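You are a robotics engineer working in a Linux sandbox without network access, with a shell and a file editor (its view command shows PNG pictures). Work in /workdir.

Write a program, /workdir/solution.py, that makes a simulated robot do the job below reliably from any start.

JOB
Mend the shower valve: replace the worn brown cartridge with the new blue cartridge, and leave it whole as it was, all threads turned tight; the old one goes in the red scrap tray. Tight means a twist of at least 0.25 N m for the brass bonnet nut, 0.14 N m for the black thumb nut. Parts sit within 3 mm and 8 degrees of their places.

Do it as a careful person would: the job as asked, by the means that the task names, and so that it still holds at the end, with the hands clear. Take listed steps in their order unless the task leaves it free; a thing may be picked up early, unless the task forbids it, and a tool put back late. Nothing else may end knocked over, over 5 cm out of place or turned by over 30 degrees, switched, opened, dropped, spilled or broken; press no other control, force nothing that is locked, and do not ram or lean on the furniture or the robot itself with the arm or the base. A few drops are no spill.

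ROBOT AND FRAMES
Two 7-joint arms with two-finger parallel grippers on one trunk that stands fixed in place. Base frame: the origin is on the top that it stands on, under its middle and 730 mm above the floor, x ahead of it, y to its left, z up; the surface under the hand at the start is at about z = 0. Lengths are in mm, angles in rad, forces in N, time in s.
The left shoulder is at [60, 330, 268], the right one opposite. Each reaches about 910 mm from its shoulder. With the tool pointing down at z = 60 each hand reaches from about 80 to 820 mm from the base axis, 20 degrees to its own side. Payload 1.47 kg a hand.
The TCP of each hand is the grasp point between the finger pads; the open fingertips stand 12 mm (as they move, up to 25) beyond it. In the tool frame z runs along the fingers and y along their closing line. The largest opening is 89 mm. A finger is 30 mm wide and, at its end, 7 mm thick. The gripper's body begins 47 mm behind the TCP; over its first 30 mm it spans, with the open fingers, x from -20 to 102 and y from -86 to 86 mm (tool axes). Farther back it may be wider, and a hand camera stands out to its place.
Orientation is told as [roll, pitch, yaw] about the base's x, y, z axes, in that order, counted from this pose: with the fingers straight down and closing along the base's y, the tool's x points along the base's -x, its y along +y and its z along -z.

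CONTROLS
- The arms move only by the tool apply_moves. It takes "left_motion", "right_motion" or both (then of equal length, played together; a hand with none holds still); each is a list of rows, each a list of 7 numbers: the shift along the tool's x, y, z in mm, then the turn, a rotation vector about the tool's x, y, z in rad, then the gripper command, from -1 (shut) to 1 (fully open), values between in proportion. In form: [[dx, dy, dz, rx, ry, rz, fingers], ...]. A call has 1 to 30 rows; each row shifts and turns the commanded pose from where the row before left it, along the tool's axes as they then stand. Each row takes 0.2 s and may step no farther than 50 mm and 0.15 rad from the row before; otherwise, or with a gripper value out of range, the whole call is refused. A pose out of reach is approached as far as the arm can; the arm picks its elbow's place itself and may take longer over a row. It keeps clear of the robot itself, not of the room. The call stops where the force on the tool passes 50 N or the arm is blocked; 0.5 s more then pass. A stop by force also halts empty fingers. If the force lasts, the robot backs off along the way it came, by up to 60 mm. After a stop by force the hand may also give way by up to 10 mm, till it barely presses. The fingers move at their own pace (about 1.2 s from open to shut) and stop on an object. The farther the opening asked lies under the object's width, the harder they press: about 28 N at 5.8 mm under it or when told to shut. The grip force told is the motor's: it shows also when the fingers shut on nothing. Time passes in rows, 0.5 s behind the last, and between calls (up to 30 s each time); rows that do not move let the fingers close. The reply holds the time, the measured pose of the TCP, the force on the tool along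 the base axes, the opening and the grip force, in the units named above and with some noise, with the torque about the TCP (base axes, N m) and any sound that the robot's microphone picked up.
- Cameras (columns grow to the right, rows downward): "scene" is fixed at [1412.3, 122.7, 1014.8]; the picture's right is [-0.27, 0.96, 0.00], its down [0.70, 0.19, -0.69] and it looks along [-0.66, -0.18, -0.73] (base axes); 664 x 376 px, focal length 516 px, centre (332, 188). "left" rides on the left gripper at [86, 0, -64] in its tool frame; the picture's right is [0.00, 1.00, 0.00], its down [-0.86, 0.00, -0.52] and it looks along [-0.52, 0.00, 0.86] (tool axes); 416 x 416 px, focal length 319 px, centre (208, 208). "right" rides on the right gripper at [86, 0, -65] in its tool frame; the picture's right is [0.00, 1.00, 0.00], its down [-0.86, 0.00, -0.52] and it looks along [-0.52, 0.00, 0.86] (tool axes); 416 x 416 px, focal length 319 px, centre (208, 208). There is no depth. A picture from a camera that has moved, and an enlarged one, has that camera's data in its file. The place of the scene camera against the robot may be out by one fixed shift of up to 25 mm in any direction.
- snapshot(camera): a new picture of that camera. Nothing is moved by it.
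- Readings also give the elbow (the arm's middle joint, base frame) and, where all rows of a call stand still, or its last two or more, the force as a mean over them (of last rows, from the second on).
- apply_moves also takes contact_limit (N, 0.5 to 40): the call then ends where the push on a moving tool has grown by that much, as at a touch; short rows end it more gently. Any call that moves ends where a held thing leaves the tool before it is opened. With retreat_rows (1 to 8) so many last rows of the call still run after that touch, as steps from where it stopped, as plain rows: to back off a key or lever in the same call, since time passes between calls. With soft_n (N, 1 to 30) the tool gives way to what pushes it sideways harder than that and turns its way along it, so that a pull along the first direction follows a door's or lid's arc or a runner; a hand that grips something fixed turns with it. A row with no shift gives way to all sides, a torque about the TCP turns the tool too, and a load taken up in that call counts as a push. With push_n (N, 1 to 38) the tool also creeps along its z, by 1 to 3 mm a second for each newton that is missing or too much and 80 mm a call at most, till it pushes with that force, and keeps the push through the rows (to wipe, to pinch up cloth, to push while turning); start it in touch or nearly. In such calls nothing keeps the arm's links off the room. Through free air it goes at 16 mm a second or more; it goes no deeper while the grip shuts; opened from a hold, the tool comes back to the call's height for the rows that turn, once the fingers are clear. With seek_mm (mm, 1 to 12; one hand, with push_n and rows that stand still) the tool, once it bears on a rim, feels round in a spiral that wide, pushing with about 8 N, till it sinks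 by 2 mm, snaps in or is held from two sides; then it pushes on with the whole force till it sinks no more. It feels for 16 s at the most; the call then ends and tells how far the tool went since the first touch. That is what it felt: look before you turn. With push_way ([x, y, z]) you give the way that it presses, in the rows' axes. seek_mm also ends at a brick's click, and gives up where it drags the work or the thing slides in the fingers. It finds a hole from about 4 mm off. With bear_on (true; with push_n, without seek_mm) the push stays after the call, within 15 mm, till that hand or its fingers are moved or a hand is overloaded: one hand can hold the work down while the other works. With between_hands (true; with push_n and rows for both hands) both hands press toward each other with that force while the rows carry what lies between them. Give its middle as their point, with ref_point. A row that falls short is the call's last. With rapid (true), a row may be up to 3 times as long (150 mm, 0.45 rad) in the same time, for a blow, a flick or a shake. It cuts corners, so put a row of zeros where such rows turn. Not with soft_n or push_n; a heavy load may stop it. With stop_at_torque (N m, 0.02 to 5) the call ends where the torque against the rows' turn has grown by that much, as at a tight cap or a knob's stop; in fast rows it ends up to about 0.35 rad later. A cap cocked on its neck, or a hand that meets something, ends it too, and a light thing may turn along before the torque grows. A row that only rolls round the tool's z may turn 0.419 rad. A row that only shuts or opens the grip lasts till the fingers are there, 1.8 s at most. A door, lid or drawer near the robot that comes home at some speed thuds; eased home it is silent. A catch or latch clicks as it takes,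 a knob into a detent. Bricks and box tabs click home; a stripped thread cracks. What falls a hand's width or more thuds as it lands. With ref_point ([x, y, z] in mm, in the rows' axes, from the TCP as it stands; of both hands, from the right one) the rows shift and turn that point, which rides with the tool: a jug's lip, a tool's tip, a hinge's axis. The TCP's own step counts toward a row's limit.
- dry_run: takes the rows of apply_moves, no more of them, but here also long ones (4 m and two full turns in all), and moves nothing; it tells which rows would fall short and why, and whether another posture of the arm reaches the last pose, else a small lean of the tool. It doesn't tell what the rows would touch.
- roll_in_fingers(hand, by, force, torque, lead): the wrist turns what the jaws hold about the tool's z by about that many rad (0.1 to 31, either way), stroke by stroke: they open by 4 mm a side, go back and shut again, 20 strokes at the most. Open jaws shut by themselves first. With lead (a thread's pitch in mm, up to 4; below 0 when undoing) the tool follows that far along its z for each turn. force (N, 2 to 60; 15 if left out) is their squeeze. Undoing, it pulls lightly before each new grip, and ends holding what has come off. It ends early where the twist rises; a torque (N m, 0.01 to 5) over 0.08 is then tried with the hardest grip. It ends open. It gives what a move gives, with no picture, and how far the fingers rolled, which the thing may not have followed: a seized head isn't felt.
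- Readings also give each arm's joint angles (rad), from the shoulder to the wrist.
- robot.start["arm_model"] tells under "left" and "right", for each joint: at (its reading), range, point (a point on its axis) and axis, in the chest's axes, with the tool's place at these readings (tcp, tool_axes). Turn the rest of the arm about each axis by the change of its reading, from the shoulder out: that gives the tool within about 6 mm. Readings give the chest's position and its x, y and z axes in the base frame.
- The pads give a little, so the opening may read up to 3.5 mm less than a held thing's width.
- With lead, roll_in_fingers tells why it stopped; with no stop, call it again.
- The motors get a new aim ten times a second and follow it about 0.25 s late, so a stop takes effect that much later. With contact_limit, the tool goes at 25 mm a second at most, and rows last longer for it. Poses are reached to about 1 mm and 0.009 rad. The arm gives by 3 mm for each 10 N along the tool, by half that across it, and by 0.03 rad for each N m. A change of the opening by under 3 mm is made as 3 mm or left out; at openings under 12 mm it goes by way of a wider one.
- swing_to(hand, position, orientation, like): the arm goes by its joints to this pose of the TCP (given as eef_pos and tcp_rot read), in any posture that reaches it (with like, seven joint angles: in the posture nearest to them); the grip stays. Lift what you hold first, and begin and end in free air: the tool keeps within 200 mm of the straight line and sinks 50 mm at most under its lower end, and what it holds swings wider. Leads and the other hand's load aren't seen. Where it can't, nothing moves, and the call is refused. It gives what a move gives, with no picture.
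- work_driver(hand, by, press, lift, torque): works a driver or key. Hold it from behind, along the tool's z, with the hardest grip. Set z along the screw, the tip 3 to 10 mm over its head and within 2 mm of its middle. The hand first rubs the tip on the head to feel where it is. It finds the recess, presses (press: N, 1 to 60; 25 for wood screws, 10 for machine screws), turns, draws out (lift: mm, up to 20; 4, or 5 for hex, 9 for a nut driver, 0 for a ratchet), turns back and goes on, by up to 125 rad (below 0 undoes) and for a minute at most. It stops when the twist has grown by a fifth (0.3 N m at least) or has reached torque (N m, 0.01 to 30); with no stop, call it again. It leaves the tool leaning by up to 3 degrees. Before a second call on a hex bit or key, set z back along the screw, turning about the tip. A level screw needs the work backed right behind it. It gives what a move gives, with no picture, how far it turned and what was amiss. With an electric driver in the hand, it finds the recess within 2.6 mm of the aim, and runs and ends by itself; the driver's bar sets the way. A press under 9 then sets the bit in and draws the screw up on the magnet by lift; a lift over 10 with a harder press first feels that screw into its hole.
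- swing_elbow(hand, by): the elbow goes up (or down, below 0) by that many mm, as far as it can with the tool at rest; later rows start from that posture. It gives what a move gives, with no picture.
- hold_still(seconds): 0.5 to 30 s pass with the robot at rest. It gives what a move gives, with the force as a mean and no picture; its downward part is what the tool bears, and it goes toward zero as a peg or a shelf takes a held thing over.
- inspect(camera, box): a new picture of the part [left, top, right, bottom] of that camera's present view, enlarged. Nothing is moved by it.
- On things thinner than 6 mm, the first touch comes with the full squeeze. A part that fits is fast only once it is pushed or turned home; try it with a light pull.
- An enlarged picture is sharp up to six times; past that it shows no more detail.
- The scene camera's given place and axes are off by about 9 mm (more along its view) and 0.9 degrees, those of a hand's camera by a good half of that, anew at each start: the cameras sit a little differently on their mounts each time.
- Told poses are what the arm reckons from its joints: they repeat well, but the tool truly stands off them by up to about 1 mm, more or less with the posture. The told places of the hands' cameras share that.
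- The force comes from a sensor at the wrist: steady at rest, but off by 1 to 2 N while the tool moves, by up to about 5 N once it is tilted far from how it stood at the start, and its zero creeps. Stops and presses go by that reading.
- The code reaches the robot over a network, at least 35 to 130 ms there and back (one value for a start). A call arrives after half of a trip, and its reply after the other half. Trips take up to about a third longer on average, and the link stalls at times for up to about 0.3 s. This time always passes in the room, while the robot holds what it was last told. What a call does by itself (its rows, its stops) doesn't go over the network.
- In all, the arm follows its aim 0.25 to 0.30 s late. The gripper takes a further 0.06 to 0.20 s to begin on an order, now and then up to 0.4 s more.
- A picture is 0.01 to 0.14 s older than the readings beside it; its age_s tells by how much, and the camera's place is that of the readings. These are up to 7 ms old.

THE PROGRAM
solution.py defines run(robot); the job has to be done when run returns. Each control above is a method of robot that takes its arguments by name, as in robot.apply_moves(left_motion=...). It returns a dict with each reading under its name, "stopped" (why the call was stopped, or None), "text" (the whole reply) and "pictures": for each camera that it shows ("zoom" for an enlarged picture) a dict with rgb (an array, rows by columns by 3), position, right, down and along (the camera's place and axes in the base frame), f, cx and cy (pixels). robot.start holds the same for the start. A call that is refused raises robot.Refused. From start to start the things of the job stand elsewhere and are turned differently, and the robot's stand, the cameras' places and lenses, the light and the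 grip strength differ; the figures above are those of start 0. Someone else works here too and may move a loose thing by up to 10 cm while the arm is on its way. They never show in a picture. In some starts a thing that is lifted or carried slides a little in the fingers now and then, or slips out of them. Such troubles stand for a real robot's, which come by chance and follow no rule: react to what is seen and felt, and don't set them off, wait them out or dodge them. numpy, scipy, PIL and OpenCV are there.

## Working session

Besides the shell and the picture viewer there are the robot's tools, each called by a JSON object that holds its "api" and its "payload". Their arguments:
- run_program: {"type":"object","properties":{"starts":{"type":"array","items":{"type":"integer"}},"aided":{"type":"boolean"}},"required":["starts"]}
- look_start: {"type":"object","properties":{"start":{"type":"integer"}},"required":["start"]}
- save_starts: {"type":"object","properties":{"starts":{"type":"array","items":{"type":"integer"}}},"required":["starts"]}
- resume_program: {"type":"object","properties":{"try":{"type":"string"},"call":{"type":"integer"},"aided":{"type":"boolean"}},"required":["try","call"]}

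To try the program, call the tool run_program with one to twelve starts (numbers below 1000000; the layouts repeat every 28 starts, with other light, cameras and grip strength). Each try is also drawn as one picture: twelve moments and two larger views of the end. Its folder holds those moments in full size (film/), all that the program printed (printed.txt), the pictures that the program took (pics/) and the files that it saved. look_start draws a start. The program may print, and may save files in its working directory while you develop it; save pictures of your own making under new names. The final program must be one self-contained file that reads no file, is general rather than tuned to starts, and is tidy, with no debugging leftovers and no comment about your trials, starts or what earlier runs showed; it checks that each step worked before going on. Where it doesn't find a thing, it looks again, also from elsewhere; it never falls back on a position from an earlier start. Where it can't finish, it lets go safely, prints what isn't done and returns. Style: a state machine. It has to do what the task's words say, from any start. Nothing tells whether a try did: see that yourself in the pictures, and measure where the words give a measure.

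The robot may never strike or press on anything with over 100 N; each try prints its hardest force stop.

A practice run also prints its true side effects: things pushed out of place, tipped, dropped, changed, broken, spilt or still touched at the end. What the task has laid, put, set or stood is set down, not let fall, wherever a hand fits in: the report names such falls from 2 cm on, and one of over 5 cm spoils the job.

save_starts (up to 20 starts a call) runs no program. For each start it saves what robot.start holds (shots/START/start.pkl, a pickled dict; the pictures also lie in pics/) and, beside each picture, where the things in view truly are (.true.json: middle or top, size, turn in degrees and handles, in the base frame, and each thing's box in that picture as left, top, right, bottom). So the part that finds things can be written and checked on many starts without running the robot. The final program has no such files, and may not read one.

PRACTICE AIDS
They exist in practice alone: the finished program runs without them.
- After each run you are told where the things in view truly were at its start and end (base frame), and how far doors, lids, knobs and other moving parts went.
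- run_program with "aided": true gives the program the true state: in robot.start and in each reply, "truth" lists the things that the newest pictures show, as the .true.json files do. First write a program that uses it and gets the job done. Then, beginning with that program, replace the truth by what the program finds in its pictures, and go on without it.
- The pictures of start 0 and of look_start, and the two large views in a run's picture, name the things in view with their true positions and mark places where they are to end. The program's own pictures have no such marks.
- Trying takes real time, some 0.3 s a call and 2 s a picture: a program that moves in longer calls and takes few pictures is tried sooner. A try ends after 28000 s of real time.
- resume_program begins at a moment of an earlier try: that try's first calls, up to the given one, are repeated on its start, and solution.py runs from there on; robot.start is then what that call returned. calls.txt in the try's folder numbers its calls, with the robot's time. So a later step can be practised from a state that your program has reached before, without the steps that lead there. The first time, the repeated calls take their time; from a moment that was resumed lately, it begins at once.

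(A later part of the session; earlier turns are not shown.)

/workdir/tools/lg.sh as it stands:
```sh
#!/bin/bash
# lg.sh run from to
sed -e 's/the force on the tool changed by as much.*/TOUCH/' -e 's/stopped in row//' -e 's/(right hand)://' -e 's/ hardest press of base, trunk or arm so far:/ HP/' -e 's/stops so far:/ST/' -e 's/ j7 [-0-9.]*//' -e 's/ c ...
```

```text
                                                                                                    
                                                                                                    
                                                                                                    
                                                                                                    
                                                                                                    
                                                                                                    
                                                                                                    
                                                                                                    
                                                                                                    

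END calls 415 t 964.5 wall 1983 cpu 22

start 10: the program ran to its end; ended at 990 s after 429 calls; force stops 0; side effects: none; picture: runs/025_start10/film.png
truly, at the start (base frame, mm): new blue cartridge middle [622.0, 161.0, 33.0], turned -130.0 degrees; white shower knob middle [594.0, -106.0, 155.0], turned 45.0 degrees; nickel cover plate middle [594.0, -106.0, 127.0], turned 45.0 degrees; black thumb nut middle [552.0, -148.0, 128.0], turned 45.0 degrees; black thumb nut middle [636.0, -64.0, 128.0], turned 45.0 degrees; red scrap tray top [884.0, 28.0, 16.0], turned 45.0 degrees; leaflet middle [394.0, 90.0, 133.0], turned 46.0 degrees; shower valve middle [594.0, -106.0, 74.0], turned 45.0 degrees; shower valve board middle [629.0, -141.0, 12.0], turned 45.0 degrees
truly, at the end (base frame, mm): new blue cartridge middle [622.0, 161.0, 33.0], turned -130.0 degrees; white shower knob middle [694.0, -198.0, 29.0], turned 45.0 degrees; brass bonnet nut middle [508.0, -352.0, 25.0], turned 93.0 degrees; nickel cover plate middle [410.0, -226.0, 21.0], turned 45.0 degrees; black thumb nut middle [623.0, -267.0, 19.0], turned -45.0 degrees; black thumb nut middle [508.0, -268.0, 19.0], turned -51.0 degrees; worn brown cartridge middle [875.0, 23.0, 30.0], turned 81.0 degrees; red scrap tray top [884.0, 28.0, 16.0], turned 45.0 degrees; shower valve middle [594.0, -106.0, 74.0], turned 45.0 degrees; red scrap tray middle [884.0, 28.0, 27.0], turned 45.0 degrees; shower valve board middle [629.0, -142.0, 12.0], turned 45.0 degrees; leaflet middle [394.0, 90.0, 133.0], turned 46.0 degrees; radio tuning knob middle [56.0, 760.0, 206.0], turned to 0.0 degrees (shut 0.0, open 270.0); light bulb middle [-14.0, 622.0, 202.0], turned 135.0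 degrees
truly, parts that move: radio tuning knob turns from 0 (shut) to 270 (open) degrees: 0 at the start, 0 to 0 on the way, 0 at the end
rass bonnet nut
Not done: fit on, cover plate
Not done: fit on, black thumb nut
Not done: fit on, black thumb nut
Not done: fit on, knob
    #429 t990 apply3 [693.3, 17.9, 330.4] [-0.524, 0.064, 2.337] F [0.1, 0.0, 0.5] gap 88.8 j7 1.309
                                                                                                    
                                                                                                    
                                                                                                    
                                                                                                    
                                                                                                    
                                                                                                    
                                                                                                    
                                                                                                    
                                                                                                    
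                                                                                                    
                                                                                                    
                                                                                                    
                                                                                                    
                                                                                                    
                                                                                                    
                                                                                                    
                                                                                                    
                                                                                                    
                                                                                                    
                                                                                                    
                                                                                                    
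                                                                                                    

END calls 429 t 990.3 wall 2021 cpu 23

start 11: the program ran to its end; ended at 2245 s after 1003 calls; force stops 0; side effects: none; picture: runs/025_start11/film.png
truly, at the start (base frame, mm): new blue cartridge middle [566.0, 63.0, 60.0], turned -51.0 degrees; white shower knob middle [523.0, -106.0, 155.0], turned 45.0 degrees; nickel cover plate middle [523.0, -106.0, 127.0], turned 45.0 degrees; black thumb nut middle [481.0, -148.0, 128.0], turned 45.0 degrees; black thumb nut middle [566.0, -64.0, 128.0], turned 45.0 degrees; red scrap tray top [813.0, 28.0, 16.0], turned 45.0 degrees; leaflet middle [349.0, 71.0, 133.0], turned 47.0 degrees; shower valve middle [523.0, -106.0, 74.0], turned 45.0 degrees; shower valve board middle [559.0, -141.0, 12.0], turned 45.0 degrees
truly, at the end (base frame, mm): new blue cartridge middle [523.0, -106.0, 107.0], turned -51.0 degrees; white shower knob middle [624.0, -196.0, 29.0], turned 45.0 degrees; brass bonnet nut middle [523.0, -106.0, 101.0], turned -133.0 degrees; nickel cover plate middle [438.0, -80.0, 51.0], turned 46.0 degrees; black thumb nut middle [553.0, -267.0, 19.0], turned -52.0 degrees; black thumb nut middle [440.0, -267.0, 19.0], turned -67.0 degrees; worn brown cartridge middle [823.0, 31.0, 30.0], turned 166.0 degrees; red scrap tray top [813.0, 28.0, 16.0], turned 45.0 degrees; leaflet middle [365.0, 62.0, 133.0], turned 49.0 degrees
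all4100
Not done: fit on, cover plate
Not done: fit on, black thumb nut
Not done: fit on, black thumb nut
Not done: fit on, knob
    #1003 t2245 apply2 [230.8, 129.7, 330.4] [-0.002, 0.004, -0.26] F [-0.7, -0.1, 0.0] gap 71.9 j7 -1.546
                                                                                                    
                                                                                                    
                                                                                                    
                                                                                                    
                                                                                                    
                                                                                                    
                                                                                                    
                                                                                                    
                                                                                                    
                                                                                                    
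                                                                                                    
                                                                                                    
                                                                                                    
                                                                                                    
                                                                                                    
                                                                                                    
                                                                                                    
                                                                                                    
                                                                                                    
                                                                                                    
                                                                                                    
                                                                                                    

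END calls 1003 t 2244.8 wall 4101 cpu 74

start 12: the program ran to its end; ended at 697 s after 196 calls; force stops 0; side effects: none; picture: runs/025_start12/film.png
truly, at the start (base frame, mm): new blue cartridge middle [583.0, 45.0, 60.0], turned 25.0 degrees; white shower knob middle [523.0, -106.0, 155.0], turned 45.0 degrees; nickel cover plate middle [523.0, -106.0, 127.0], turned 45.0 degrees; black thumb nut middle [481.0, -148.0, 128.0], turned 45.0 degrees; black thumb nut middle [566.0, -64.0, 128.0], turned 45.0 degrees; red scrap tray top [813.0, 28.0, 16.0], turned 45.0 degrees; leaflet middle [328.0, 91.0, 133.0], turned 44.0 degrees; shower valve middle [523.0, -106.0, 74.0], turned 45.0 degrees; shower valve board middle [559.0, -141.0, 12.0], turned 45.0 degrees
truly, at the end (base frame, mm): new blue cartridge middle [583.0, 45.0, 60.0], turned 25.0 degrees; white shower knob middle [593.0, -226.0, 29.0], turned 51.0 degrees; brass bonnet nut middle [523.0, -106.0, 101.0], turned 45.0 degrees; nickel cover plate middle [345.0, -221.0, 21.0], turned 46.0 degrees; black thumb nut middle [665.0, -155.0, 19.0], turned -67.0 degrees; black thumb nut middle [438.0, -267.0, 19.0], turned -67.0 degrees; worn brown cartridge middle [523.0, -106.0, 107.0], turned 45.0 degrees; red scrap tray top [813.0, 28.0, 16.0], turned 45.0 degrees
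bonnet nut
Not done: fit on, cover plate
Not done: fit on, black thumb nut
Not done: fit on, black thumb nut
Not done: fit on, knob
    #196 t697 apply3 [145.3, -286.2, 331.2] [0.11, 0.283, -2.377] F [-0.1, -1.3, -0.6] gap 72.0 j7 -0.284
                                                                                                    
                                                                                                    
                                                                                                    
                                                                                                    
                                                                                                    
                                                                                                    
                                                                                                    
                                                                                                    
                                                                                                    
                                                                                                    
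                                                                                                    
                                                                                                    
                                                                                                    
                                                                                                    
                                                                                                    
                                                                                                    
                                                                                                    
                                                                                                    
                                                                                                    
                                                                                                    
                                                                                                    
                                                                                                    

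END calls 196 t 697.1 wall 1421 cpu 16

start 13: the program ran to its end; ended at 937 s after 341 calls; force stops 0; side effects: none; picture: runs/025_start13/film.png
truly, at the start (base frame, mm): new blue cartridge middle [561.0, 228.0, 41.0], turned -30.0 degrees; white shower knob middle [523.0, -35.0, 155.0], turned 45.0 degrees; nickel cover plate middle [523.0, -35.0, 127.0], turned 45.0 degrees; black thumb nut middle [481.0, -78.0, 128.0], turned 45.0 degrees; black thumb nut middle [566.0, 7.0, 128.0], turned 45.0 degrees; red scrap tray top [813.0, 99.0, 16.0], turned 45.0 degrees; leaflet middle [345.0, 149.0, 133.0], turned 45.0 degrees; shower valve middle [523.0, -35.0, 74.0], turned 45.0 degrees
truly, at the end (base frame, mm): new blue cartridge middle [561.0, 228.0, 41.0], turned -30.0 degrees; white shower knob middle [623.0, -128.0, 29.0], turned 45.0 degrees; brass bonnet nut middle [495.0, -255.0, 36.0], turned -135.0 degrees; nickel cover plate middle [340.0, -155.0, 21.0], turned 45.0 degrees; black thumb nut middle [552.0, -198.0, 19.0], turned -68.0 degrees; black thumb nut middle [437.0, -197.0, 19.0], turned -68.0 degrees; worn brown cartridge middle [522.0, -35.0, 108.0], turned 45.0 degrees; red scrap tray top [813.0, 99.0, 16.0], turned 45.0 degrees; shower valve middle [522.0, -35.0, 74.0], turned 45.0 degrees; shower valve board middle [559.0, -71.0, 12.0], turned 45.0 degrees
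s bonnet nut
Not done: fit on, cover plate
Not done: fit on, black thumb nut
Not done: fit on, black thumb nut
Not done: fit on, knob
    #341 t937 apply8 [508.3, -271.9, 329.1] [-0.003, 0.002, 2.352] F [0.0, 0.4, -0.1] gap 88.8 j7 0.916
                                                                                                    
                                                                                                    
                                                                                                    
                                                                                                    
                                                                                                    
                                                                                                    
                                                                                                    
                                                                                                    
                                                                                                    
                                                                                                    
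                                                                                                    
                                                                                                    
                                                                                                    
                                                                                                    
                                                                                                    
                                                                                                    
                                                                                                    
                                                                                                    
                                                                                                    
                                                                                                    
                                                                                                    
                                                                                                    

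END calls 341 t 937.4 wall 2001 cpu 16

start 14: the program ran to its end; ended at 730 s after 442 calls; force stops 0; side effects: valve knob on the floor; picture: runs/025_start14/film.png
truly, at the start (base frame, mm): new blue cartridge middle [523.0, 33.0, 60.0], turned 147.0 degrees; white shower knob middle [523.0, -106.0, 155.0], turned 45.0 degrees; brass bonnet nut middle [523.0, -106.0, 101.0], turned 45.0 degrees; nickel cover plate middle [523.0, -106.0, 127.0], turned 45.0 degrees; black thumb nut middle [481.0, -148.0, 128.0], turned 45.0 degrees; black thumb nut middle [566.0, -64.0, 128.0], turned 45.0 degrees; red scrap tray top [813.0, 28.0, 16.0], turned 45.0 degrees; leaflet middle [340.0, 77.0, 133.0], turned 45.0 degrees; shower valve middle [523.0, -106.0, 74.0], turned 45.0 degrees; shower valve board middle [559.0, -141.0, 12.0], turned 45.0 degrees
truly, at the end (base frame, mm): new blue cartridge middle [523.0, 33.0, 60.0], turned 147.0 degrees; white shower knob middle [1066.0, -505.0, -708.0], turned -100.0 degrees; brass bonnet nut middle [523.0, -106.0, 101.0], turned 45.0 degrees; nickel cover plate middle [523.0, -106.0, 127.0], turned 45.0 degrees; black thumb nut middle [481.0, -149.0, 128.0], turned 45.0 degrees; black thumb nut middle [566.0, -64.0, 128.0], turned 45.0 degrees; red scrap tray top [813.0, 28.0, 16.0], turned 45.0 degrees; leaflet middle [340.0, 77.0, 133.0], turned 45.0 degrees; shower valve middle [523.0, -106.0, 74.0], turned 45.0 degrees
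ss bonnet nut
Not done: fit on, cover plate
Not done: fit on, black thumb nut
Not done: fit on, black thumb nut
Not done: fit on, knob
    #442 t730 apply5 [207.5, -136.1, 331.2] [0.002, 0.002, 1.829] F [0.4, -0.7, 0.4] gap 76.8 j7 2.525
                                                                                                    
                                                                                                    
                                                                                                    
                                                                                                    
                                                                                                    
                                                                                                    
                                                                                                    
                                                                                                    
                                                                                                    
                                                                                                    
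                                                                                                    
                                                                                                    
                                                                                                    
                                                                                                    
                                                                                                    
                                                                                                    
                                                                                                    
                                                                                                    
                                                                                                    
                                                                                                    
                                                                                                    
                                                                                                    

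END calls 442 t 729.9 wall 1186 cpu 65

start 15: the program ran to its end; ended at 1737 s after 655 calls; force stops 0; side effects: none; picture: runs/025_start15/film.png
truly, at the start (base frame, mm): new blue cartridge middle [561.0, 97.0, 60.0], turned -95.0 degrees; white shower knob middle [523.0, -106.0, 155.0], turned 45.0 degrees; nickel cover plate middle [523.0, -106.0, 127.0], turned 45.0 degrees; black thumb nut middle [481.0, -148.0, 128.0], turned 45.0 degrees; black thumb nut middle [566.0, -64.0, 128.0], turned 45.0 degrees; red scrap tray top [813.0, 28.0, 16.0], turned 45.0 degrees; leaflet middle [340.0, 77.0, 133.0], turned 45.0 degrees; shower valve middle [523.0, -106.0, 74.0], turned 45.0 degrees; shower valve board middle [559.0, -141.0, 12.0], turned 45.0 degrees
truly, at the end (base frame, mm): new blue cartridge middle [524.0, -106.0, 107.0], turned -95.0 degrees; white shower knob middle [524.0, -106.0, 155.0], turned 45.0 degrees; nickel cover plate middle [524.0, -106.0, 127.0], turned 45.0 degrees; black thumb nut middle [481.0, -148.0, 128.0], turned -28.0 degrees; black thumb nut middle [566.0, -63.0, 128.0], turned 138.0 degrees; worn brown cartridge middle [806.0, 37.0, 30.0], turned 164.0 degrees; red scrap tray top [813.0, 28.0, 16.0], turned 45.0 degrees; shower valve middle [524.0, -106.0, 74.0], turned 45.0 degrees; shower valve board middle [559.0, -141.0, 12.0], turned 45.0 degrees; leaflet middle [340.0, 77.0, 133.0], turned 45.0 degrees; red scrap tray middle [813.0, 28.0, 27.0], turned 45.0 degrees
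.09, -0.07, -0.06, -0.05, -0.03]
    #610 t1736 apply1 [565.3, -63.7, 151.4] [0.001, 0.0, -2.426] F [0.4, 0.7, 1.0] gap 39.7 j7 -0.178
    #611 t1736 apply2 [565.0, -63.4, 211.8] [0.001, 0.0, -2.426] F [0.3, 0.7, 0.4] gap 39.7 j7 -0.185
                                                                                                    
                                                                                                    
                                                                                                    
                                                                                                    
                                                                                                    
                                                                                                    
                                                                                                    
                                                                                                    
                                                                                                    
                                                                                                    
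                                                                                                    
                                                                                                    
                                                                                                    
                                                                                                    
                                                                                                    
                                                                                                    
                                                                                                    
                                                                                                    
                                                                                                    
                                                                                                    
                                                                                                    
                                                                                                    

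END calls 611 t 1736.5 wall 3666 cpu 30
```

```bash
cd /workdir; for s in 6 17 1 2 7 9 10 11 12 13 14 15; do echo "--- $s $(head -1 runs/025_start$s/printed.txt)"; grep -E "^[a-z_]+, .*: |Traceback|Error|BREAK" runs/025_start$s/printed.txt | uniq -c | cut -c1-200; done; for s in 6 17 9 10 2 11 15; do echo -n "$s: "; grep -E "tray share|tray_is" runs/025_start$s/printed.txt | head -8 | sed 's/cpu.*//; s/  */ /g' | tr '\n' '|'; echo; done
```

```text
--- 6 start 6 {}
      1 park, knob: it slipped out of the fingers
      1 pick_up, knob: it is not to be seen
      2 pick_up, knob: there is no place to look from
      1 check_tray, worn cartridge: the tray is not to be made out
      9 pick_up, worn cartridge: the tray is not to be made out
--- 17 start 17 {}
      1 check_tray, worn cartridge: the tray is not to be made out
      9 pick_up, worn cartridge: the tray is not to be made out
--- 1 start 1 {0: 12, 6: 6, 9: 5}
      1 take_off, knob: it slipped out of the fingers
      1 turn_upright, knob: the fingers shut to 48 mm, not on it
      4 pick_up, knob: the arm did not get where it was sent
      2 pick_up, knob: there is no place to look from
      2 pick_up, knob: the arm did not get where it was sent
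--- 2 start 2 {1: 6, 7: 8, 11: 5}
      1 park, black thumb nut: it slipped out of the fingers
      1 fit_on, brass bonnet nut: it slipped out of the fingers
      9 fit_on, brass bonnet nut: it does not find its way on
--- 7 start 7 {2: 12, 8: 6, 10: 14}
      1 park, knob: it slipped out of the fingers
      1 pick_up, knob: the arm did not get where it was sent
      8 turn_upright, knob: the hand cannot get at it
--- 9 start 9 {3: 12, 6: 12, 11: 12}
      1 take_off, cover plate: it slipped out of the fingers
      1 check_tray, worn cartridge: the tray is not to be made out
      9 pick_up, worn cartridge: the tray is not to be made out
--- 10 start 10 {4: 8, 9: 10}
      1 park, brass bonnet nut: it slipped out of the fingers
      1 check_tray, worn cartridge: the tray is not to be made out
      9 pick_up, worn cartridge: the tray is not to be made out
--- 11 start 11 {5: 30, 7: 4, 8: 12}
      1 scrap, worn cartridge: it slipped out of the fingers
      1 fit_on, brass bonnet nut: it slipped out of the fingers
      1 fit_on, brass bonnet nut: the arm did not get where it was sent
      1 fit_on, cover plate: it slipped out of the fingers
      2 pick_up, cover plate: the arm did not get where it was sent
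      1 pick_up, cover plate: there is no place to look from
      1 turn_upright, cover plate: the hand cannot get at it
      2 pick_up, cover plate: there is no place to look from
      1 turn_upright, cover plate: the hand cannot get at it
      1 pick_up, cover plate: the arm did not get where it was sent
      1 pick_up, cover plate: there is no place to look from
--- 12 start 12 {0: 18, 3: 20, 10: 5}
      1 park, knob: it slipped out of the fingers
      1 park, cover plate: it slipped out of the fingers
      1 pick_up, cover plate: there is no place to look from
      8 pick_up, cover plate: the arm did not get where it was sent
--- 13 start 13 {4: 14, 5: 20, 11: 8}
      1 park, brass bonnet nut: it slipped out of the fingers
      9 turn_upright, brass bonnet nut: it does not stay upright
--- 14 start 14 {1: 9, 6: 4, 7: 14}
      1 park, knob: it slipped out of the fingers
      1 pick_up, knob: it is not to be seen
      7 pick_up, knob: the arm did not get where it was sent
      1 pick_up, knob: there is no place to look from
--- 15 start 15 {2: 4, 5: 36, 8: 9}
      2 park, black thumb nut: it slipped out of the fingers
      1 take_off, worn cartridge: it slipped out of the fingers
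      1 pick_up, worn cartridge: it is not to be seen
      1 pick_up, cover plate: the fingers shut to 0 mm, not on it
      1 fit_on, cover plate: it slipped out of the fingers
      1 BREAKAWAY [-0.17, -0.14, -0.15, -0.13, -0.1, -0.09, -0.08, -0.06, -0.06, -0.03, -0.03, -0.02, 0.04, 0.05, 0.05, -0.06, -0.17, -0.22, -0.23, -0.2, -0.22, -0.2]
      1 BREAKAWAY [-0.24, -0.23, -0.24, -0.24, -0.24, -0.21, -0.2, -0.21, -0.18, -0.18, -0.16, -0.15, -0.15, -0.12, -0.12, -0.11, -0.1, -0.09, -0.07, -0.06, -0.05, -0.03]
6:  tray share 0.79| tray share 0.88| tray share 0.75| tray_is_under_hand -> True | tray share 0.48| tray share 0.44| tray share 0.43| tray share 0.86|
17:  tray share 0.77| tray share 0.87| tray share 0.71| tray_is_under_hand -> True | tray share 0.46| tray share 0.42| tray share 0.43| tray share 0.78|
9:  tray share 0.80| tray share 0.87| tray share 0.74| tray_is_under_hand -> True | tray share 0.46| tray share 0.43| tray share 0.45| tray share 0.75|
10:  tray share 0.76| tray share 0.85| tray share 0.73| tray_is_under_hand -> True | tray share 0.45| tray share 0.41| tray share 0.41| tray share 0.57|
2:  tray share 0.65| tray share 0.85| tray share 0.74| tray_is_under_hand -> True | tray share 0.50| tray_is_filled -> True |
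11:  tray share 0.78| tray share 0.81| tray_is_filled -> False | tray share 0.87| tray share 0.70| tray_is_under_hand -> True | tray share 0.50| tray_is_filled -> True |
15:  tray share 0.79| tray share 0.82| tray_is_filled -> False | tray share 0.80| tray_is_filled -> False | tray share 0.87| tray share 0.58| tray_is_under_hand -> True |
```

```bash
cd /workdir; for s in 6 7 14 17; do echo "---- $s"; W=200 tools/lg.sh 025_start$s "== take_off .knob" "== \(back_off\|take_off .bl\)" | grep -v "^ v[0-9]" | sed '/== \(back_off\|take_off .bl\)/q'; done;  W=200 tools/lg.sh 023_start6 "== take_off .knob" "== take_off .bl" | grep -v "^ v[0-9]" | head -30
```

```text
---- 6
== take_off [knob] call 28 t57 wall85
 #29 t65 apply28 [623.1, -130.6, 256.3] [0.003, -0.007, 2.358] F [0.0, -0.2, 0.0] gap 88.7
 fit (v11) (P[ 593.78 -105.45 0. ] yaw45.1 0.73)
 first_hold knob -> Hold([ 593.78 -105.45 168. ] lean[0. 0. 0.] side-45 w44 o59 c0.34)
 #32 t67 apply1 [623.1, -130.2, 256.7] [0.004, -0.005, 2.361] F [0.0, -0.1, 0.1] gap 58.8
 #33 t68 apply4 [594.4, -105.8, 203.5] [0.002, -0.005, 2.361] F [0.0, 0.1, 0.0] gap 58.8
 #34 t71 apply9c [593.7, -106.0, 167.7] [0.004, -0.007, 2.361] F [0.0, -0.2, 0.3] gap 58.8
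 #35 t72 apply1 [594.3, -106.1, 167.8] [0.004, -0.002, 2.361] F [-0.2, -0.1, 0.5] gap 44.0
 #36 t73 apply5c [594.2, -106.1, 167.9] [0.004, -0.002, 2.361] F [-0.3, -0.1, 0.2] gap 44.0 r2: TOUCH
 lean 167.9:-4 167.9:-9 167.9:-11 170.4:-15 179.3:-8 179.4:-10 180.2:-14 185.7:-0
 #45 t82 apply1c [594.5, -106.0, 187.4] [0.005, -0.004, 2.361] F [-0.8, 0.1, -1.0] gap 43.5
== park [knob] call 45 t82 wall137
== put_aside [knob] call 45 t82 wall137
 #46 t85 apply13 [692.9, -198.1, 91.4] [0.004, -0.004, 2.353] F [0.0, -0.2, 0.0] gap 12.8 heard: thud r13: the held thing left the tool
park, knob: it slipped out of the fingers
== back_off [knob] call 46 t85 wall144
---- 7
== take_off [knob] call 26 t47 wall71
 #27 t56 apply26 [550.4, -123.4, 243.2] [0.002, -0.002, 2.358] F [-0.1, 0.0, 0.3] gap 88.9
 fit (v11) (P[ 523.15 -104.94 0. ] yaw45.0 0.66)
 first_hold knob -> Hold([ 523.15 -104.94 168. ] lean[0. 0. 0.] side-45 w44 o59 c0.34)
 #30 t58 apply1 [551.4, -123.3, 242.9] [0.002, -0.002, 2.358] F [-0.3, 0.1, 0.1] gap 58.9
 #31 t59 apply3 [523.3, -104.5, 203.8] [0.002, -0.002, 2.356] F [0.2, 0.0, 0.4] gap 58.9
 #32 t62 apply9c [523.2, -104.4, 168.2] [0.002, -0.002, 2.358] F [0.0, -0.1, 0.2] gap 58.9
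 #33 t64 apply1 [523.0, -104.7, 168.3] [0.005, -0.004, 2.357] F [-3.2, -0.7, 1.1] gap 44.1
 #34 t64 apply1 [523.0, -104.7, 168.3] [0.005, -0.004, 2.357] F [-0.2, 0.0, 0.3] gap 44.1
 #35 t65 apply5c [523.0, -104.7, 168.3] [0.004, -0.002, 2.358] F [0.0, 0.0, 0.2] gap 44.1 r2: TOUCH
 lean 168.3:-4 168.3:-10 168.3:-16 169.9:-19 173.4:-18 181.0:1
 #42 t73 apply2c [523.6, -105.2, 187.2] [0.003, -0.002, 2.358] F [-0.3, -0.3, -0.3] gap 44.1
== park [knob] call 42 t73 wall122
== put_aside [knob] call 42 t73 wall122
 #43 t76 apply13 [621.8, -197.1, 65.5] [0.007, -0.006, 2.349] F [-0.1, -0.2, 0.1] gap 25.4 r13: the held thing left the tool
park, knob: it slipped out of the fingers
== back_off [knob] call 43 t76 wall129
---- 14
== take_off [knob] call 25 t44 wall72
 #26 t52 apply26 [542.7, -127.0, 241.8] [-0.002, -0.002, 2.351] F [0.1, 0.5, 0.3] gap 88.7
 fit (v11) (P[ 523.28 -106.79 0. ] yaw44.9 0.73)
 first_hold knob -> Hold([ 523.28 -106.79 168. ] lean[0. 0. 0.] side-45 w44 o59 c0.34)
 #29 t54 apply1 [542.7, -127.0, 241.8] [-0.002, -0.002, 2.353] F [-0.1, 0.5, 0.2] gap 58.8
 #30 t56 apply3 [523.7, -104.9, 202.5] [-0.002, -0.002, 2.353] F [-0.2, 0.1, 0.4] gap 58.8
 #31 t57 apply1 [523.8, -107.6, 202.6] [0.004, 0.003, 2.351] F [-0.3, 0.3, -0.2] gap 58.8
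 #32 t60 apply9c [523.7, -108.6, 167.8] [0.004, 0.004, 2.353] F [0.0, 0.0, 0.4] gap 58.8
 #33 t62 apply1 [524.5, -108.0, 168.3] [-0.002, 0.005, 2.353] F [3.5, 2.3, 0.3] gap 44.0
 #34 t63 apply1 [524.5, -108.0, 168.3] [-0.002, 0.005, 2.353] F [2.9, 0.9, 0.3] gap 44.0
 #35 t64 apply1 [524.5, -107.9, 168.3] [-0.002, 0.005, 2.353] F [-0.1, 0.1, 0.4] gap 44.0
 #36 t65 apply5c [524.6, -107.9, 168.3] [0.0, 0.005, 2.353] F [-0.5, 0.0, 0.3] gap 44.0 r2: TOUCH
 lean 168.3:-4 168.4:-11 168.4:-14 170.6:-17 174.5:-16 180.4:-9 180.4:-14 195.0:2
== park [knob] call 44 t71 wall124
== put_aside [knob] call 44 t71 wall124
 #45 t74 apply14 [623.4, -198.9, 90.9] [0.0, 0.0, 2.353] F [-0.2, 0.4, 0.4] gap 5.3 heard: thud r14: the held thing left the tool
park, knob: it slipped out of the fingers
== back_off [knob] call 45 t74 wall130
---- 17
== take_off [knob] call 26 t47 wall68
 #27 t55 apply29 [618.1, -119.0, 234.6] [-0.002, 0.002, 2.352] F [-0.3, 0.1, -0.3] gap 88.8
 #28 t56 apply1 [617.9, -119.4, 232.6] [-0.002, 0.002, 2.357] F [0.7, -0.2, -0.3] gap 88.8
 fit (v11) (P[ 593.93 -105.94 0. ] yaw45.0 0.74)
 first_hold knob -> Hold([ 593.93 -105.94 168. ] lean[0. 0. 0.] side-45 w44 o59 c0.34)
 #31 t58 apply1 [617.9, -119.2, 232.6] [-0.002, 0.002, 2.357] F [0.5, 0.1, -0.3] gap 58.9
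 #32 t59 apply3 [594.1, -106.3, 202.9] [0.004, -0.004, 2.358] F [0.0, -0.1, -0.4] gap 58.9
 #33 t62 apply9c [594.0, -106.1, 167.4] [0.004, -0.004, 2.358] F [0.4, 0.0, -0.1] gap 58.9
 #34 t64 apply1 [594.1, -106.1, 167.5] [0.004, -0.004, 2.358] F [0.0, -0.2, 0.0] gap 44.0
 #35 t65 apply5c [594.1, -106.1, 167.5] [0.004, -0.004, 2.358] F [0.0, 0.0, -0.2] gap 44.0 r2: TOUCH
 lean 167.5:-5 167.5:-11 167.5:-13 170.0:-17 178.5:-7 179.4:-12 179.4:-14 179.9:-19 188.2:-1
== park [knob] call 44 t73 wall122
== put_aside [knob] call 44 t73 wall122
 #45 t77 apply13 [694.3, -196.9, 65.8] [0.004, -0.003, 2.358] F [-0.3, -0.5, -1.1] gap 44.0
 #46 t80 apply11c [694.3, -197.3, 40.5] [0.004, -0.003, 2.358] F [0.0, -0.4, 0.1] gap 44.0 r9: TOUCH
 #47 t81 apply1 [694.3, -197.3, 40.5] [0.004, -0.003, 2.358] F [0.2, -0.3, -0.4] gap 59.1
 #48 t82 apply3 [694.3, -197.4, 75.3] [0.002, -0.003, 2.358] F [0.4, -0.1, -0.5] gap 59.1
== take_off [black thumb nut] call 48 t82 wall139
== take_off [knob] call 31 t60 wall82
 #32 t68 apply28 [622.1, -130.8, 255.6] [-0.001, -0.005, 2.353] F [0.0, -0.2, 0.3] gap 88.7
 fit (v11) (P[ 593.79 -105.58 0. ] yaw45.0 0.72)
 first_hold knob -> Hold([ 593.79 -105.58 168. ] lean[0. 0. 0.] side-45 w44 o59 c0.34)
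 #35 t70 apply1 [622.0, -130.5, 255.2] [-0.002, -0.005, 2.356] F [0.0, -0.2, 0.3] gap 58.8
 #36 t72 apply4 [594.3, -105.9, 202.0] [-0.002, -0.005, 2.355] F [0.0, 0.2, 0.2] gap 58.8
 #37 t74 apply9c [594.0, -105.9, 166.2] [0.0, -0.005, 2.356] F [-0.1, -0.1, 0.1] gap 58.8
 #38 t76 apply1 [594.1, -105.8, 166.4] [-0.002, -0.005, 2.356] F [-0.3, -0.3, 0.2] gap 44.0
 #39 t77 apply5c [594.0, -105.8, 166.4] [-0.002, -0.005, 2.356] F [-0.2, -0.2, 0.1] gap 44.0 r2: TOUCH
 lean 166.4:-4 166.5:-10 166.5:-12 167.0:-15 171.3:-14 179.0:-8 192.2:1
== park [knob] call 46 t82 wall120
== put_aside [knob] call 46 t82 wall120
 #47 t85 apply13 [692.8, -197.5, 64.2] [-0.002, -0.005, 2.356] F [-0.3, -0.1, -0.7] gap 44.0
 #48 t88 apply11c [692.4, -197.5, 39.5] [-0.002, -0.005, 2.356] F [0.0, 0.0, 0.3] gap 44.0 r9: TOUCH
 #49 t89 apply1 [692.4, -197.5, 39.4] [-0.002, -0.005, 2.356] F [-0.4, 0.0, 0.1] gap 59.2
 #50 t90 apply4 [692.2, -197.7, 78.7] [-0.002, -0.005, 2.356] F [-0.4, -0.1, -0.4] gap 59.2
== take_off [black thumb nut] call 50 t90 wall135
```

```bash
cd /workdir; sed -n 43,47p runs/025_start6/calls.txt; sed -n 42,46p runs/025_start14/calls.txt; cat > solution.py <<'E'
import numpy as np
def show(tag, r):
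    ex=[x[:110] for x in r['text'].split('\n') if not x.startswith(('left_','right_','chest','t:','hardest','stops so','right joints'))]
    k=[(t.get('centre'),t.get('tilt')) for t in r.get('truth',[]) if 'shower knob' in t['name']]
    print(tag, r['t'], r['right_eef_pos'], 'F', r['right_wrist_force'], r['right_finger_gap'], r['right_finger_force'], k, *ex)
def run(robot):
    show('start', robot.start)
    show('snap', robot.snapshot(camera='right') | {k:v for k,v in robot.start.items() if k.startswith('right') or k=='t'})
    for k in range(8):
        r=robot.apply_moves(right_motion=[[0,0,-4 if k<4 else 0,0,0,0,-1]]*2); show('up%d'%k,r)
    show('snap', r | {'truth':robot.snapshot(camera='right')['truth']})
E
```

```text
43 78.6 s apply_moves
44 80.1 s apply_moves
45 81.7 s apply_moves
46 84.7 s apply_moves
47 85.9 s apply_moves
42 69.5 s apply_moves
43 70.3 s apply_moves
44 71.1 s apply_moves
45 74.4 s apply_moves
46 75.6 s apply_moves
```

{"api": "resume_program", "payload": {"try": "025_start6", "call": 45, "aided": true}}

```text
start 6: the program ran to its end; ended at 90 s after 10 calls; force stops 0; side effects: valve knob is still touched; picture: runs/026_start6/film.png
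truly, at the start (base frame, mm): new blue cartridge middle [650.0, 97.0, 60.0], turned 46.0 degrees; white shower knob middle [594.0, -106.0, 155.0], turned 45.0 degrees; nickel cover plate middle [594.0, -106.0, 127.0], turned 45.0 degrees; black thumb nut middle [552.0, -148.0, 128.0], turned 45.0 degrees; black thumb nut middle [636.0, -64.0, 128.0], turned 45.0 degrees; red scrap tray top [884.0, 28.0, 16.0], turned 45.0 degrees; leaflet middle [400.0, 93.0, 133.0], turned 47.0 degrees; shower valve middle [594.0, -106.0, 74.0], turned 45.0 degrees
truly, at the end (base frame, mm): new blue cartridge middle [650.0, 97.0, 60.0], turned 46.0 degrees; white shower knob middle [594.0, -106.0, 207.0], turned 38.0 degrees; brass bonnet nut middle [594.0, -106.0, 101.0], turned 45.0 degrees; nickel cover plate middle [594.0, -106.0, 127.0], turned 45.0 degrees; black thumb nut middle [552.0, -149.0, 128.0], turned 45.0 degrees; black thumb nut middle [636.0, -64.0, 128.0], turned 45.0 degrees; worn brown cartridge middle [594.0, -106.0, 107.0], turned 45.0 degrees; red scrap tray top [884.0, 28.0, 16.0], turned 45.0 degrees; shower valve middle [594.0, -106.0, 74.0], turned 45.0 degrees; shower valve board middle [629.0, -141.0, 12.0], turned 45.0 degrees; leaflet middle [400.0, 93.0, 133.0], turned 47.0 degrees; red scrap tray middle [884.0, 28.0, 27.0], turned 45.0 degrees; light bulb middle [-14.0, 622.0, 202.0], turned 135.0 degrees
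start 81.7 [594.4, -106.1, 187.3] F [-0.8, 0.1, -1.0] 43.5 26.2 [([594.0, -106.0, 175.0], 0)]
snap 81.7 [594.4, -106.1, 187.3] F [-0.8, 0.1, -1.0] 43.5 26.2 [([594.0, -106.0, 175.0], 0)] taken
up0 82.7 [594.1, -106.1, 195.7] F [-0.4, 0.0, -0.7] 43.5 26.6 [([594.0, -106.0, 184.0], 0)]
up1 83.6 [594.8, -105.6, 203.8] F [-0.2, 0.2, -0.7] 43.5 27.0 [([594.0, -106.0, 192.0], 0)]
up2 84.6 [594.7, -105.5, 212.0] F [0.1, 0.1, -1.0] 43.5 25.9 [([594.0, -106.0, 200.0], 0)]
up3 85.5 [594.4, -105.5, 220.1] F [-0.2, 0.1, -0.9] 43.5 26.8 [([594.0, -106.0, 208.0], 0)]
up4 86.6 [594.5, -105.4, 219.8] F [-0.1, 0.1, -0.7] 43.5 26.3 [([594.0, -106.0, 207.0], 0)]
up5 87.6 [594.5, -105.4, 219.9] F [0.2, 0.1, -0.8] 43.5 26.5 [([594.0, -106.0, 207.0], 0)]
up6 88.6 [594.5, -105.4, 219.9] F [-0.1, 0.0, -1.0] 43.5 26.2 [([594.0, -106.0, 207.0], 0)]
up7 89.5 [594.5, -105.4, 219.9] F [0.1, 0.1, -0.8] 43.5 26.3 [([594.0, -106.0, 207.0], 0)]
snap 89.5 [594.5, -105.4, 219.9] F [0.1, 0.1, -0.8] 43.5 26.3 [([594.0, -106.0, 207.0], 0)]
```

```bash
cd /workdir && wc -l src/*.py && cat tools/build.sh && cat src/00_head.py src/10_geom.py src/20_shape.py
```

```text
   16 src/00_head.py
  116 src/10_geom.py
  151 src/20_shape.py
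   85 src/25_things.py
  276 src/30_view.py
  145 src/40_arm.py
  107 src/50_bench.py
  323 src/60_look.py
  371 src/70_hand.py
  204 src/80_job.py
 1794 total
#!/bin/bash
# build.sh [dev] [extra python]
cd /workdir
if [ "$1" = dev ]; then cat src/*.py tools/hook.py > solution.py; echo "$2" >> solution.py; else cat src/*.py > solution.py; fi
python -c "exec(compile(open('solution.py').read(),'solution.py','exec'))" && wc -l solution.py
"""Mends the shower valve with the right arm and its hand camera.

Every thing is a small solid model. Colour says roughly where it is; fitting the model's edges
to the pictures says exactly where. The same models keep the hand clear of what stands about.
The job itself is the state machine in class Job. Lengths are in mm, angles in rad, forces in N.
"""
import copy
import re
from functools import cached_property, lru_cache
from itertools import chain, count, islice, product

import cv2
import numpy as np
from scipy.optimize import least_squares
from scipy.spatial.transform import Rotation

# ---------------------------------------------------------------- geometry

X, Y, Z = np.eye(3)
DOWN = np.diag([-1.0, 1.0, -1.0])       # tool axes at roll = pitch = yaw = 0
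DEGREE = np.pi / 180


def vec(*values):
    return np.array(values, float)


def unit(v):
    return v / (np.linalg.norm(v, axis=-1, keepdims=True) + 1e-12)


def norm(v):
    return float(np.linalg.norm(v))


def rot(axis_angle):
    return cv2.Rodrigues(np.array(axis_angle, float))[0]


def rotvec(R):
    return Rotation.from_matrix(R).as_rotvec()


def wrap(angle):
    return (angle + np.pi) % (2 * np.pi) - np.pi


def bearing(v):
    return float(np.arctan2(v[1], v[0]))


def heading(angle):
    return vec(np.cos(angle), np.sin(angle), 0)


def flat(v):
    return vec(v[0], v[1], 0)


def around(count):
    return np.arange(count) * 2 * np.pi / count


def shifts(farthest, step):
    """A grid of level shifts, the shortest first."""
    steps = np.arange(-farthest, farthest + 1, step)
    return sorted((vec(x, y, 0) for x in steps for y in steps), key=norm)


def angle_between(a, b):
    return float(np.arctan2(norm(np.cross(a, b)), np.dot(a, b)))


def swing(a, b):
    """The least rotation that takes direction a to direction b."""
    axis = np.cross(a, b)
    if norm(axis) < 1e-9:
        axis = np.cross(a, X if abs(a[0]) < 0.9 else Y)
    return rot(unit(axis) * angle_between(a, b))


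def hand_axes(side, lean=0.0):
    """Tool axes with the camera toward bearing `side`; `lean` tips the fingers that way."""
    return rot(heading(side - np.pi / 2) * lean) @ rot(Z * (side + np.pi)) @ DOWN


class Pose:
    """A place and three axes. Calling it maps its own points to the outer frame."""

    def __init__(self, p, R=None):
        self.p = np.array(p, float)
        self.R = np.eye(3) if R is None else np.array(R, float)

    def __call__(self, points):
        return np.asarray(points, float) @ self.R.T + self.p

    def __mul__(self, other):
        return Pose(self(other.p), self.R @ other.R)

    def local(self, points):
        return (np.asarray(points, float) - self.p) @ self.R

    def inverse(self):
        return Pose(-self.p @ self.R, self.R.T)

    def shifted(self, shift):
        return Pose(self.p + shift, self.R)

    def raised_to(self, z):
        return self.shifted(Z * max(0.0, z - self.p[2]))

    def nudged(self, twist, pivot=(0, 0, 0)):
        """Shifted by twist[:3] and turned by twist[3:] about one of its own points."""
        R = rot(twist[3:]) @ self.R
        return Pose(self(pivot) + twist[:3] - R @ pivot, R)

    @property
    def axis(self):
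        return self.R[:, 2]

    @property
    def tilt(self):
        return angle_between(self.axis, Z)


def meeting(start, way, other_start, other_way):
    """How near two lines pass each other, and the point between them there."""
    along = np.linalg.lstsq(np.c_[way, -other_way], other_start - start, rcond=None)[0]
    a, b = start + along[0] * way, other_start + along[1] * other_way
    return norm(a - b), (a + b) / 2


# ---------------------------------------------------------------- shapes

class Shape:
    """A rigid thing made of round walls and boxes, with the edges that a camera sees on it.

    walls: (x, y, low z, high z, low radius, high radius, bore radius)
    boxes: (low corner, high corner)
    rims:  (x, y, z, radius)
    lines: (one end, other end)
    """

    def __init__(self, walls=(), boxes=(), rims=(), lines=()):
        self.walls, self.boxes = list(walls), [(vec(*a), vec(*b)) for a, b in boxes]
        self.rims, self.lines = list(rims), [(vec(*a), vec(*b)) for a, b in lines]

    def __add__(self, other):
        return Shape(self.walls + other.walls, self.boxes + other.boxes,
                     self.rims + other.rims, self.lines + other.lines)

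    def at(self, x, y, z):
        d = vec(x, y, z)
        return Shape([(w[0] + x, w[1] + y, w[2] + z, w[3] + z, *w[4:]) for w in self.walls],
                     [(a + d, b + d) for a, b in self.boxes],
                     [(r[0] + x, r[1] + y, r[2] + z, r[3]) for r in self.rims],
                     [(a + d, b + d) for a, b in self.lines])

    @cached_property
    def hulls(self):
        """The corner points of each wall and each box."""
        ring = np.array([heading(a) for a in around(16)])
        corners = np.array(list(np.ndindex(2, 2, 2)))
        return ([np.vstack([ring * r0 + (x, y, z0), ring * r1 + (x, y, z1)])
                 for x, y, z0, z1, r0, r1, _ in self.walls]
                + [low + corners * (high - low) for low, high in self.boxes])

    @cached_property
    def corners(self):
        return np.vstack(self.hulls)

    @cached_property
    def middle(self):
        return (self.corners.min(0) + self.corners.max(0)) / 2

    @cached_property
    def radius(self):
        return float(np.linalg.norm(self.corners - self.middle, axis=1).max())

    def skin(self, spacing):
        """Points all over the surface."""
        points = []
        for x, y, z0, z1, r0, r1, _ in self.walls:
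            ring = np.array([heading(a) for a in around(max(6, int(6.3 * r0 / spacing)))])
            for t in np.linspace(0, 1, 2 + int((z1 - z0) / spacing)):
                points.append(ring * (r0 + t * (r1 - r0)) + (x, y, z0 + t * (z1 - z0)))
        for low, high in self.boxes:
            counts = 2 + ((high - low) // spacing).astype(int)
            grid = np.array(list(np.ndindex(*counts))) / (counts - 1)
            points.append(low + grid[((grid == 0) | (grid == 1)).any(1)] * (high - low))
        return np.vstack(points)

    def distance(self, points):
        """How far each point lies outside at least; below zero inside."""
        x, y, z = np.moveaxis(points, -1, 0)
        nearest = np.full(x.shape, np.inf)
        for cx, cy, z0, z1, r0, r1, bore in self.walls:
            r = np.hypot(x - cx, y - cy)
            beside = r - (r0 if r0 == r1 else np.interp(z, (z0, z1), (r0, r1)))
            if bore:
                beside = np.maximum(beside, bore - r)
            nearest = np.minimum(nearest, np.maximum(beside, np.maximum(z0 - z, z - z1)))
        for low, high in self.boxes:
            nearest = np.minimum(nearest, np.maximum(low - points, points - high).max(-1))
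        return nearest

    def hides(self, points, eye, grown=0.0):
        """Which points cannot be seen from the eye because this shape is in the way."""
        steps = np.r_[0.6:6:0.6, 6:40:1.5, 40:130:2.5][:, None]
        return (self.distance(points[:, None] + steps * unit(eye - points)[:, None]) < grown).any(1)

    def outline(self, eye, spacing):
        """Points on the edges that the eye sees, and the edges' directions there."""
        points, ways, lines = [], [], list(self.lines)
        for x, y, z, r in self.rims:
            a = around(max(6, int(2 * np.pi * r / spacing)))
            points.append(np.c_[x + r * np.cos(a), y + r * np.sin(a), z + 0 * a])
            ways.append(np.c_[-np.sin(a), np.cos(a), 0 * a])
        for x, y, z0, z1, r0, r1, _ in self.walls:
            to_eye = eye - (x, y, z0)
            cosine = (r0 + (r1 - r0) / (z1 - z0) * to_eye[2]) / (norm(to_eye[:2]) + 1e-9)
            for side in (-1, 1) if abs(cosine) < 1 else ():
                out = heading(bearing(to_eye) + side * np.arccos(cosine))
                lines.append((vec(x, y, z0) + r0 * out, vec(x, y, z1) + r1 * out))
        for a, b in lines:
            count = max(1, int(norm(np.cross(b - a, unit(eye - a))) / spacing))
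            points.append(a + np.outer((np.arange(count) + 0.5) / count, b - a))
            ways.append(np.tile(unit(b - a), (count, 1)))
        points, ways = np.vstack(points), np.vstack(ways)
        seen = ~self.hides(points, eye, -0.15)
        return points[seen], ways[seen]


def turned_part(*walls, rims=()):
    """A round part from its walls (low z, high z, low radius, high radius, bore radius)."""
    edges = {(z, r) for z0, z1, r0, r1, _ in walls for z, r in ((z0, r0), (z1, r1))}
    return Shape([(0, 0, *w) for w in walls], rims=[(0, 0, *e) for e in sorted(edges | set(rims))])


def rectangle(half_x, half_y, z):
    corners = [(half_x * a, half_y * b, z) for a, b in ((1, 1), (-1, 1), (-1, -1), (1, -1))]
    return list(zip(corners, corners[1:] + corners[:1]))


def slab(half_x, half_y, low, high):
    return Shape(boxes=[((-half_x, -half_y, low), (half_x, half_y, high))],
                 lines=rectangle(half_x, half_y, high))


# ---------------------------------------------------------------- the hand

WIDE_OPEN = 89.0
PALM = Shape(boxes=[((20, -24, -100), (102, 24, -47)), ((-20, -30, -77), (20, 30, -47)),
                    ((-38, -55, -160), (38, 55, -77))])
WRIST = turned_part((-297, -268, 97, 126, 0), (-268, -226, 126, 126, 0), (-226, -197, 126, 97, 0),
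                    (-197, -160, 50, 50, 0))        # whichever way it is bent


def finger_reach(gap):
    """How far the fingertips stand beyond the TCP at this opening."""
    return float(np.interp(gap, [0, 10, 25, 35, 50, 70, 89], [24.8, 25.4, 25.3, 24.9, 23.3, 18.8, 12.5]))


@lru_cache(None)
def fingers(gap):
    """The fingers and their links in the tool frame."""
    tip, boxes = finger_reach(gap), []
    for side in (-1, 1):
        for half, y0, y1, z0, z1 in ((15, 0, 7, -38, 0), (12, 6, 14, -45, -15), (15, 4, 22, -54, -38),
                                     (15, 8, 41, -85, -52)):
            y = sorted((side * (gap / 2 + y0), side * (gap / 2 + y1)))
            boxes.append(((-half, y[0], tip + z0), (half, y[1], tip + z1)))
    return Shape(boxes=boxes)


@lru_cache(None)
def hand_points(gap):
    """Points all over the hand in the tool frame, and how much room each needs to spare."""
    groups = ((fingers(gap).skin(10), 0), (PALM.skin(14), 5), (WRIST.skin(20), 8))
    return (np.vstack([points for points, _ in groups]),
            np.concatenate([np.full(len(points), spare) for points, spare in groups]))
```

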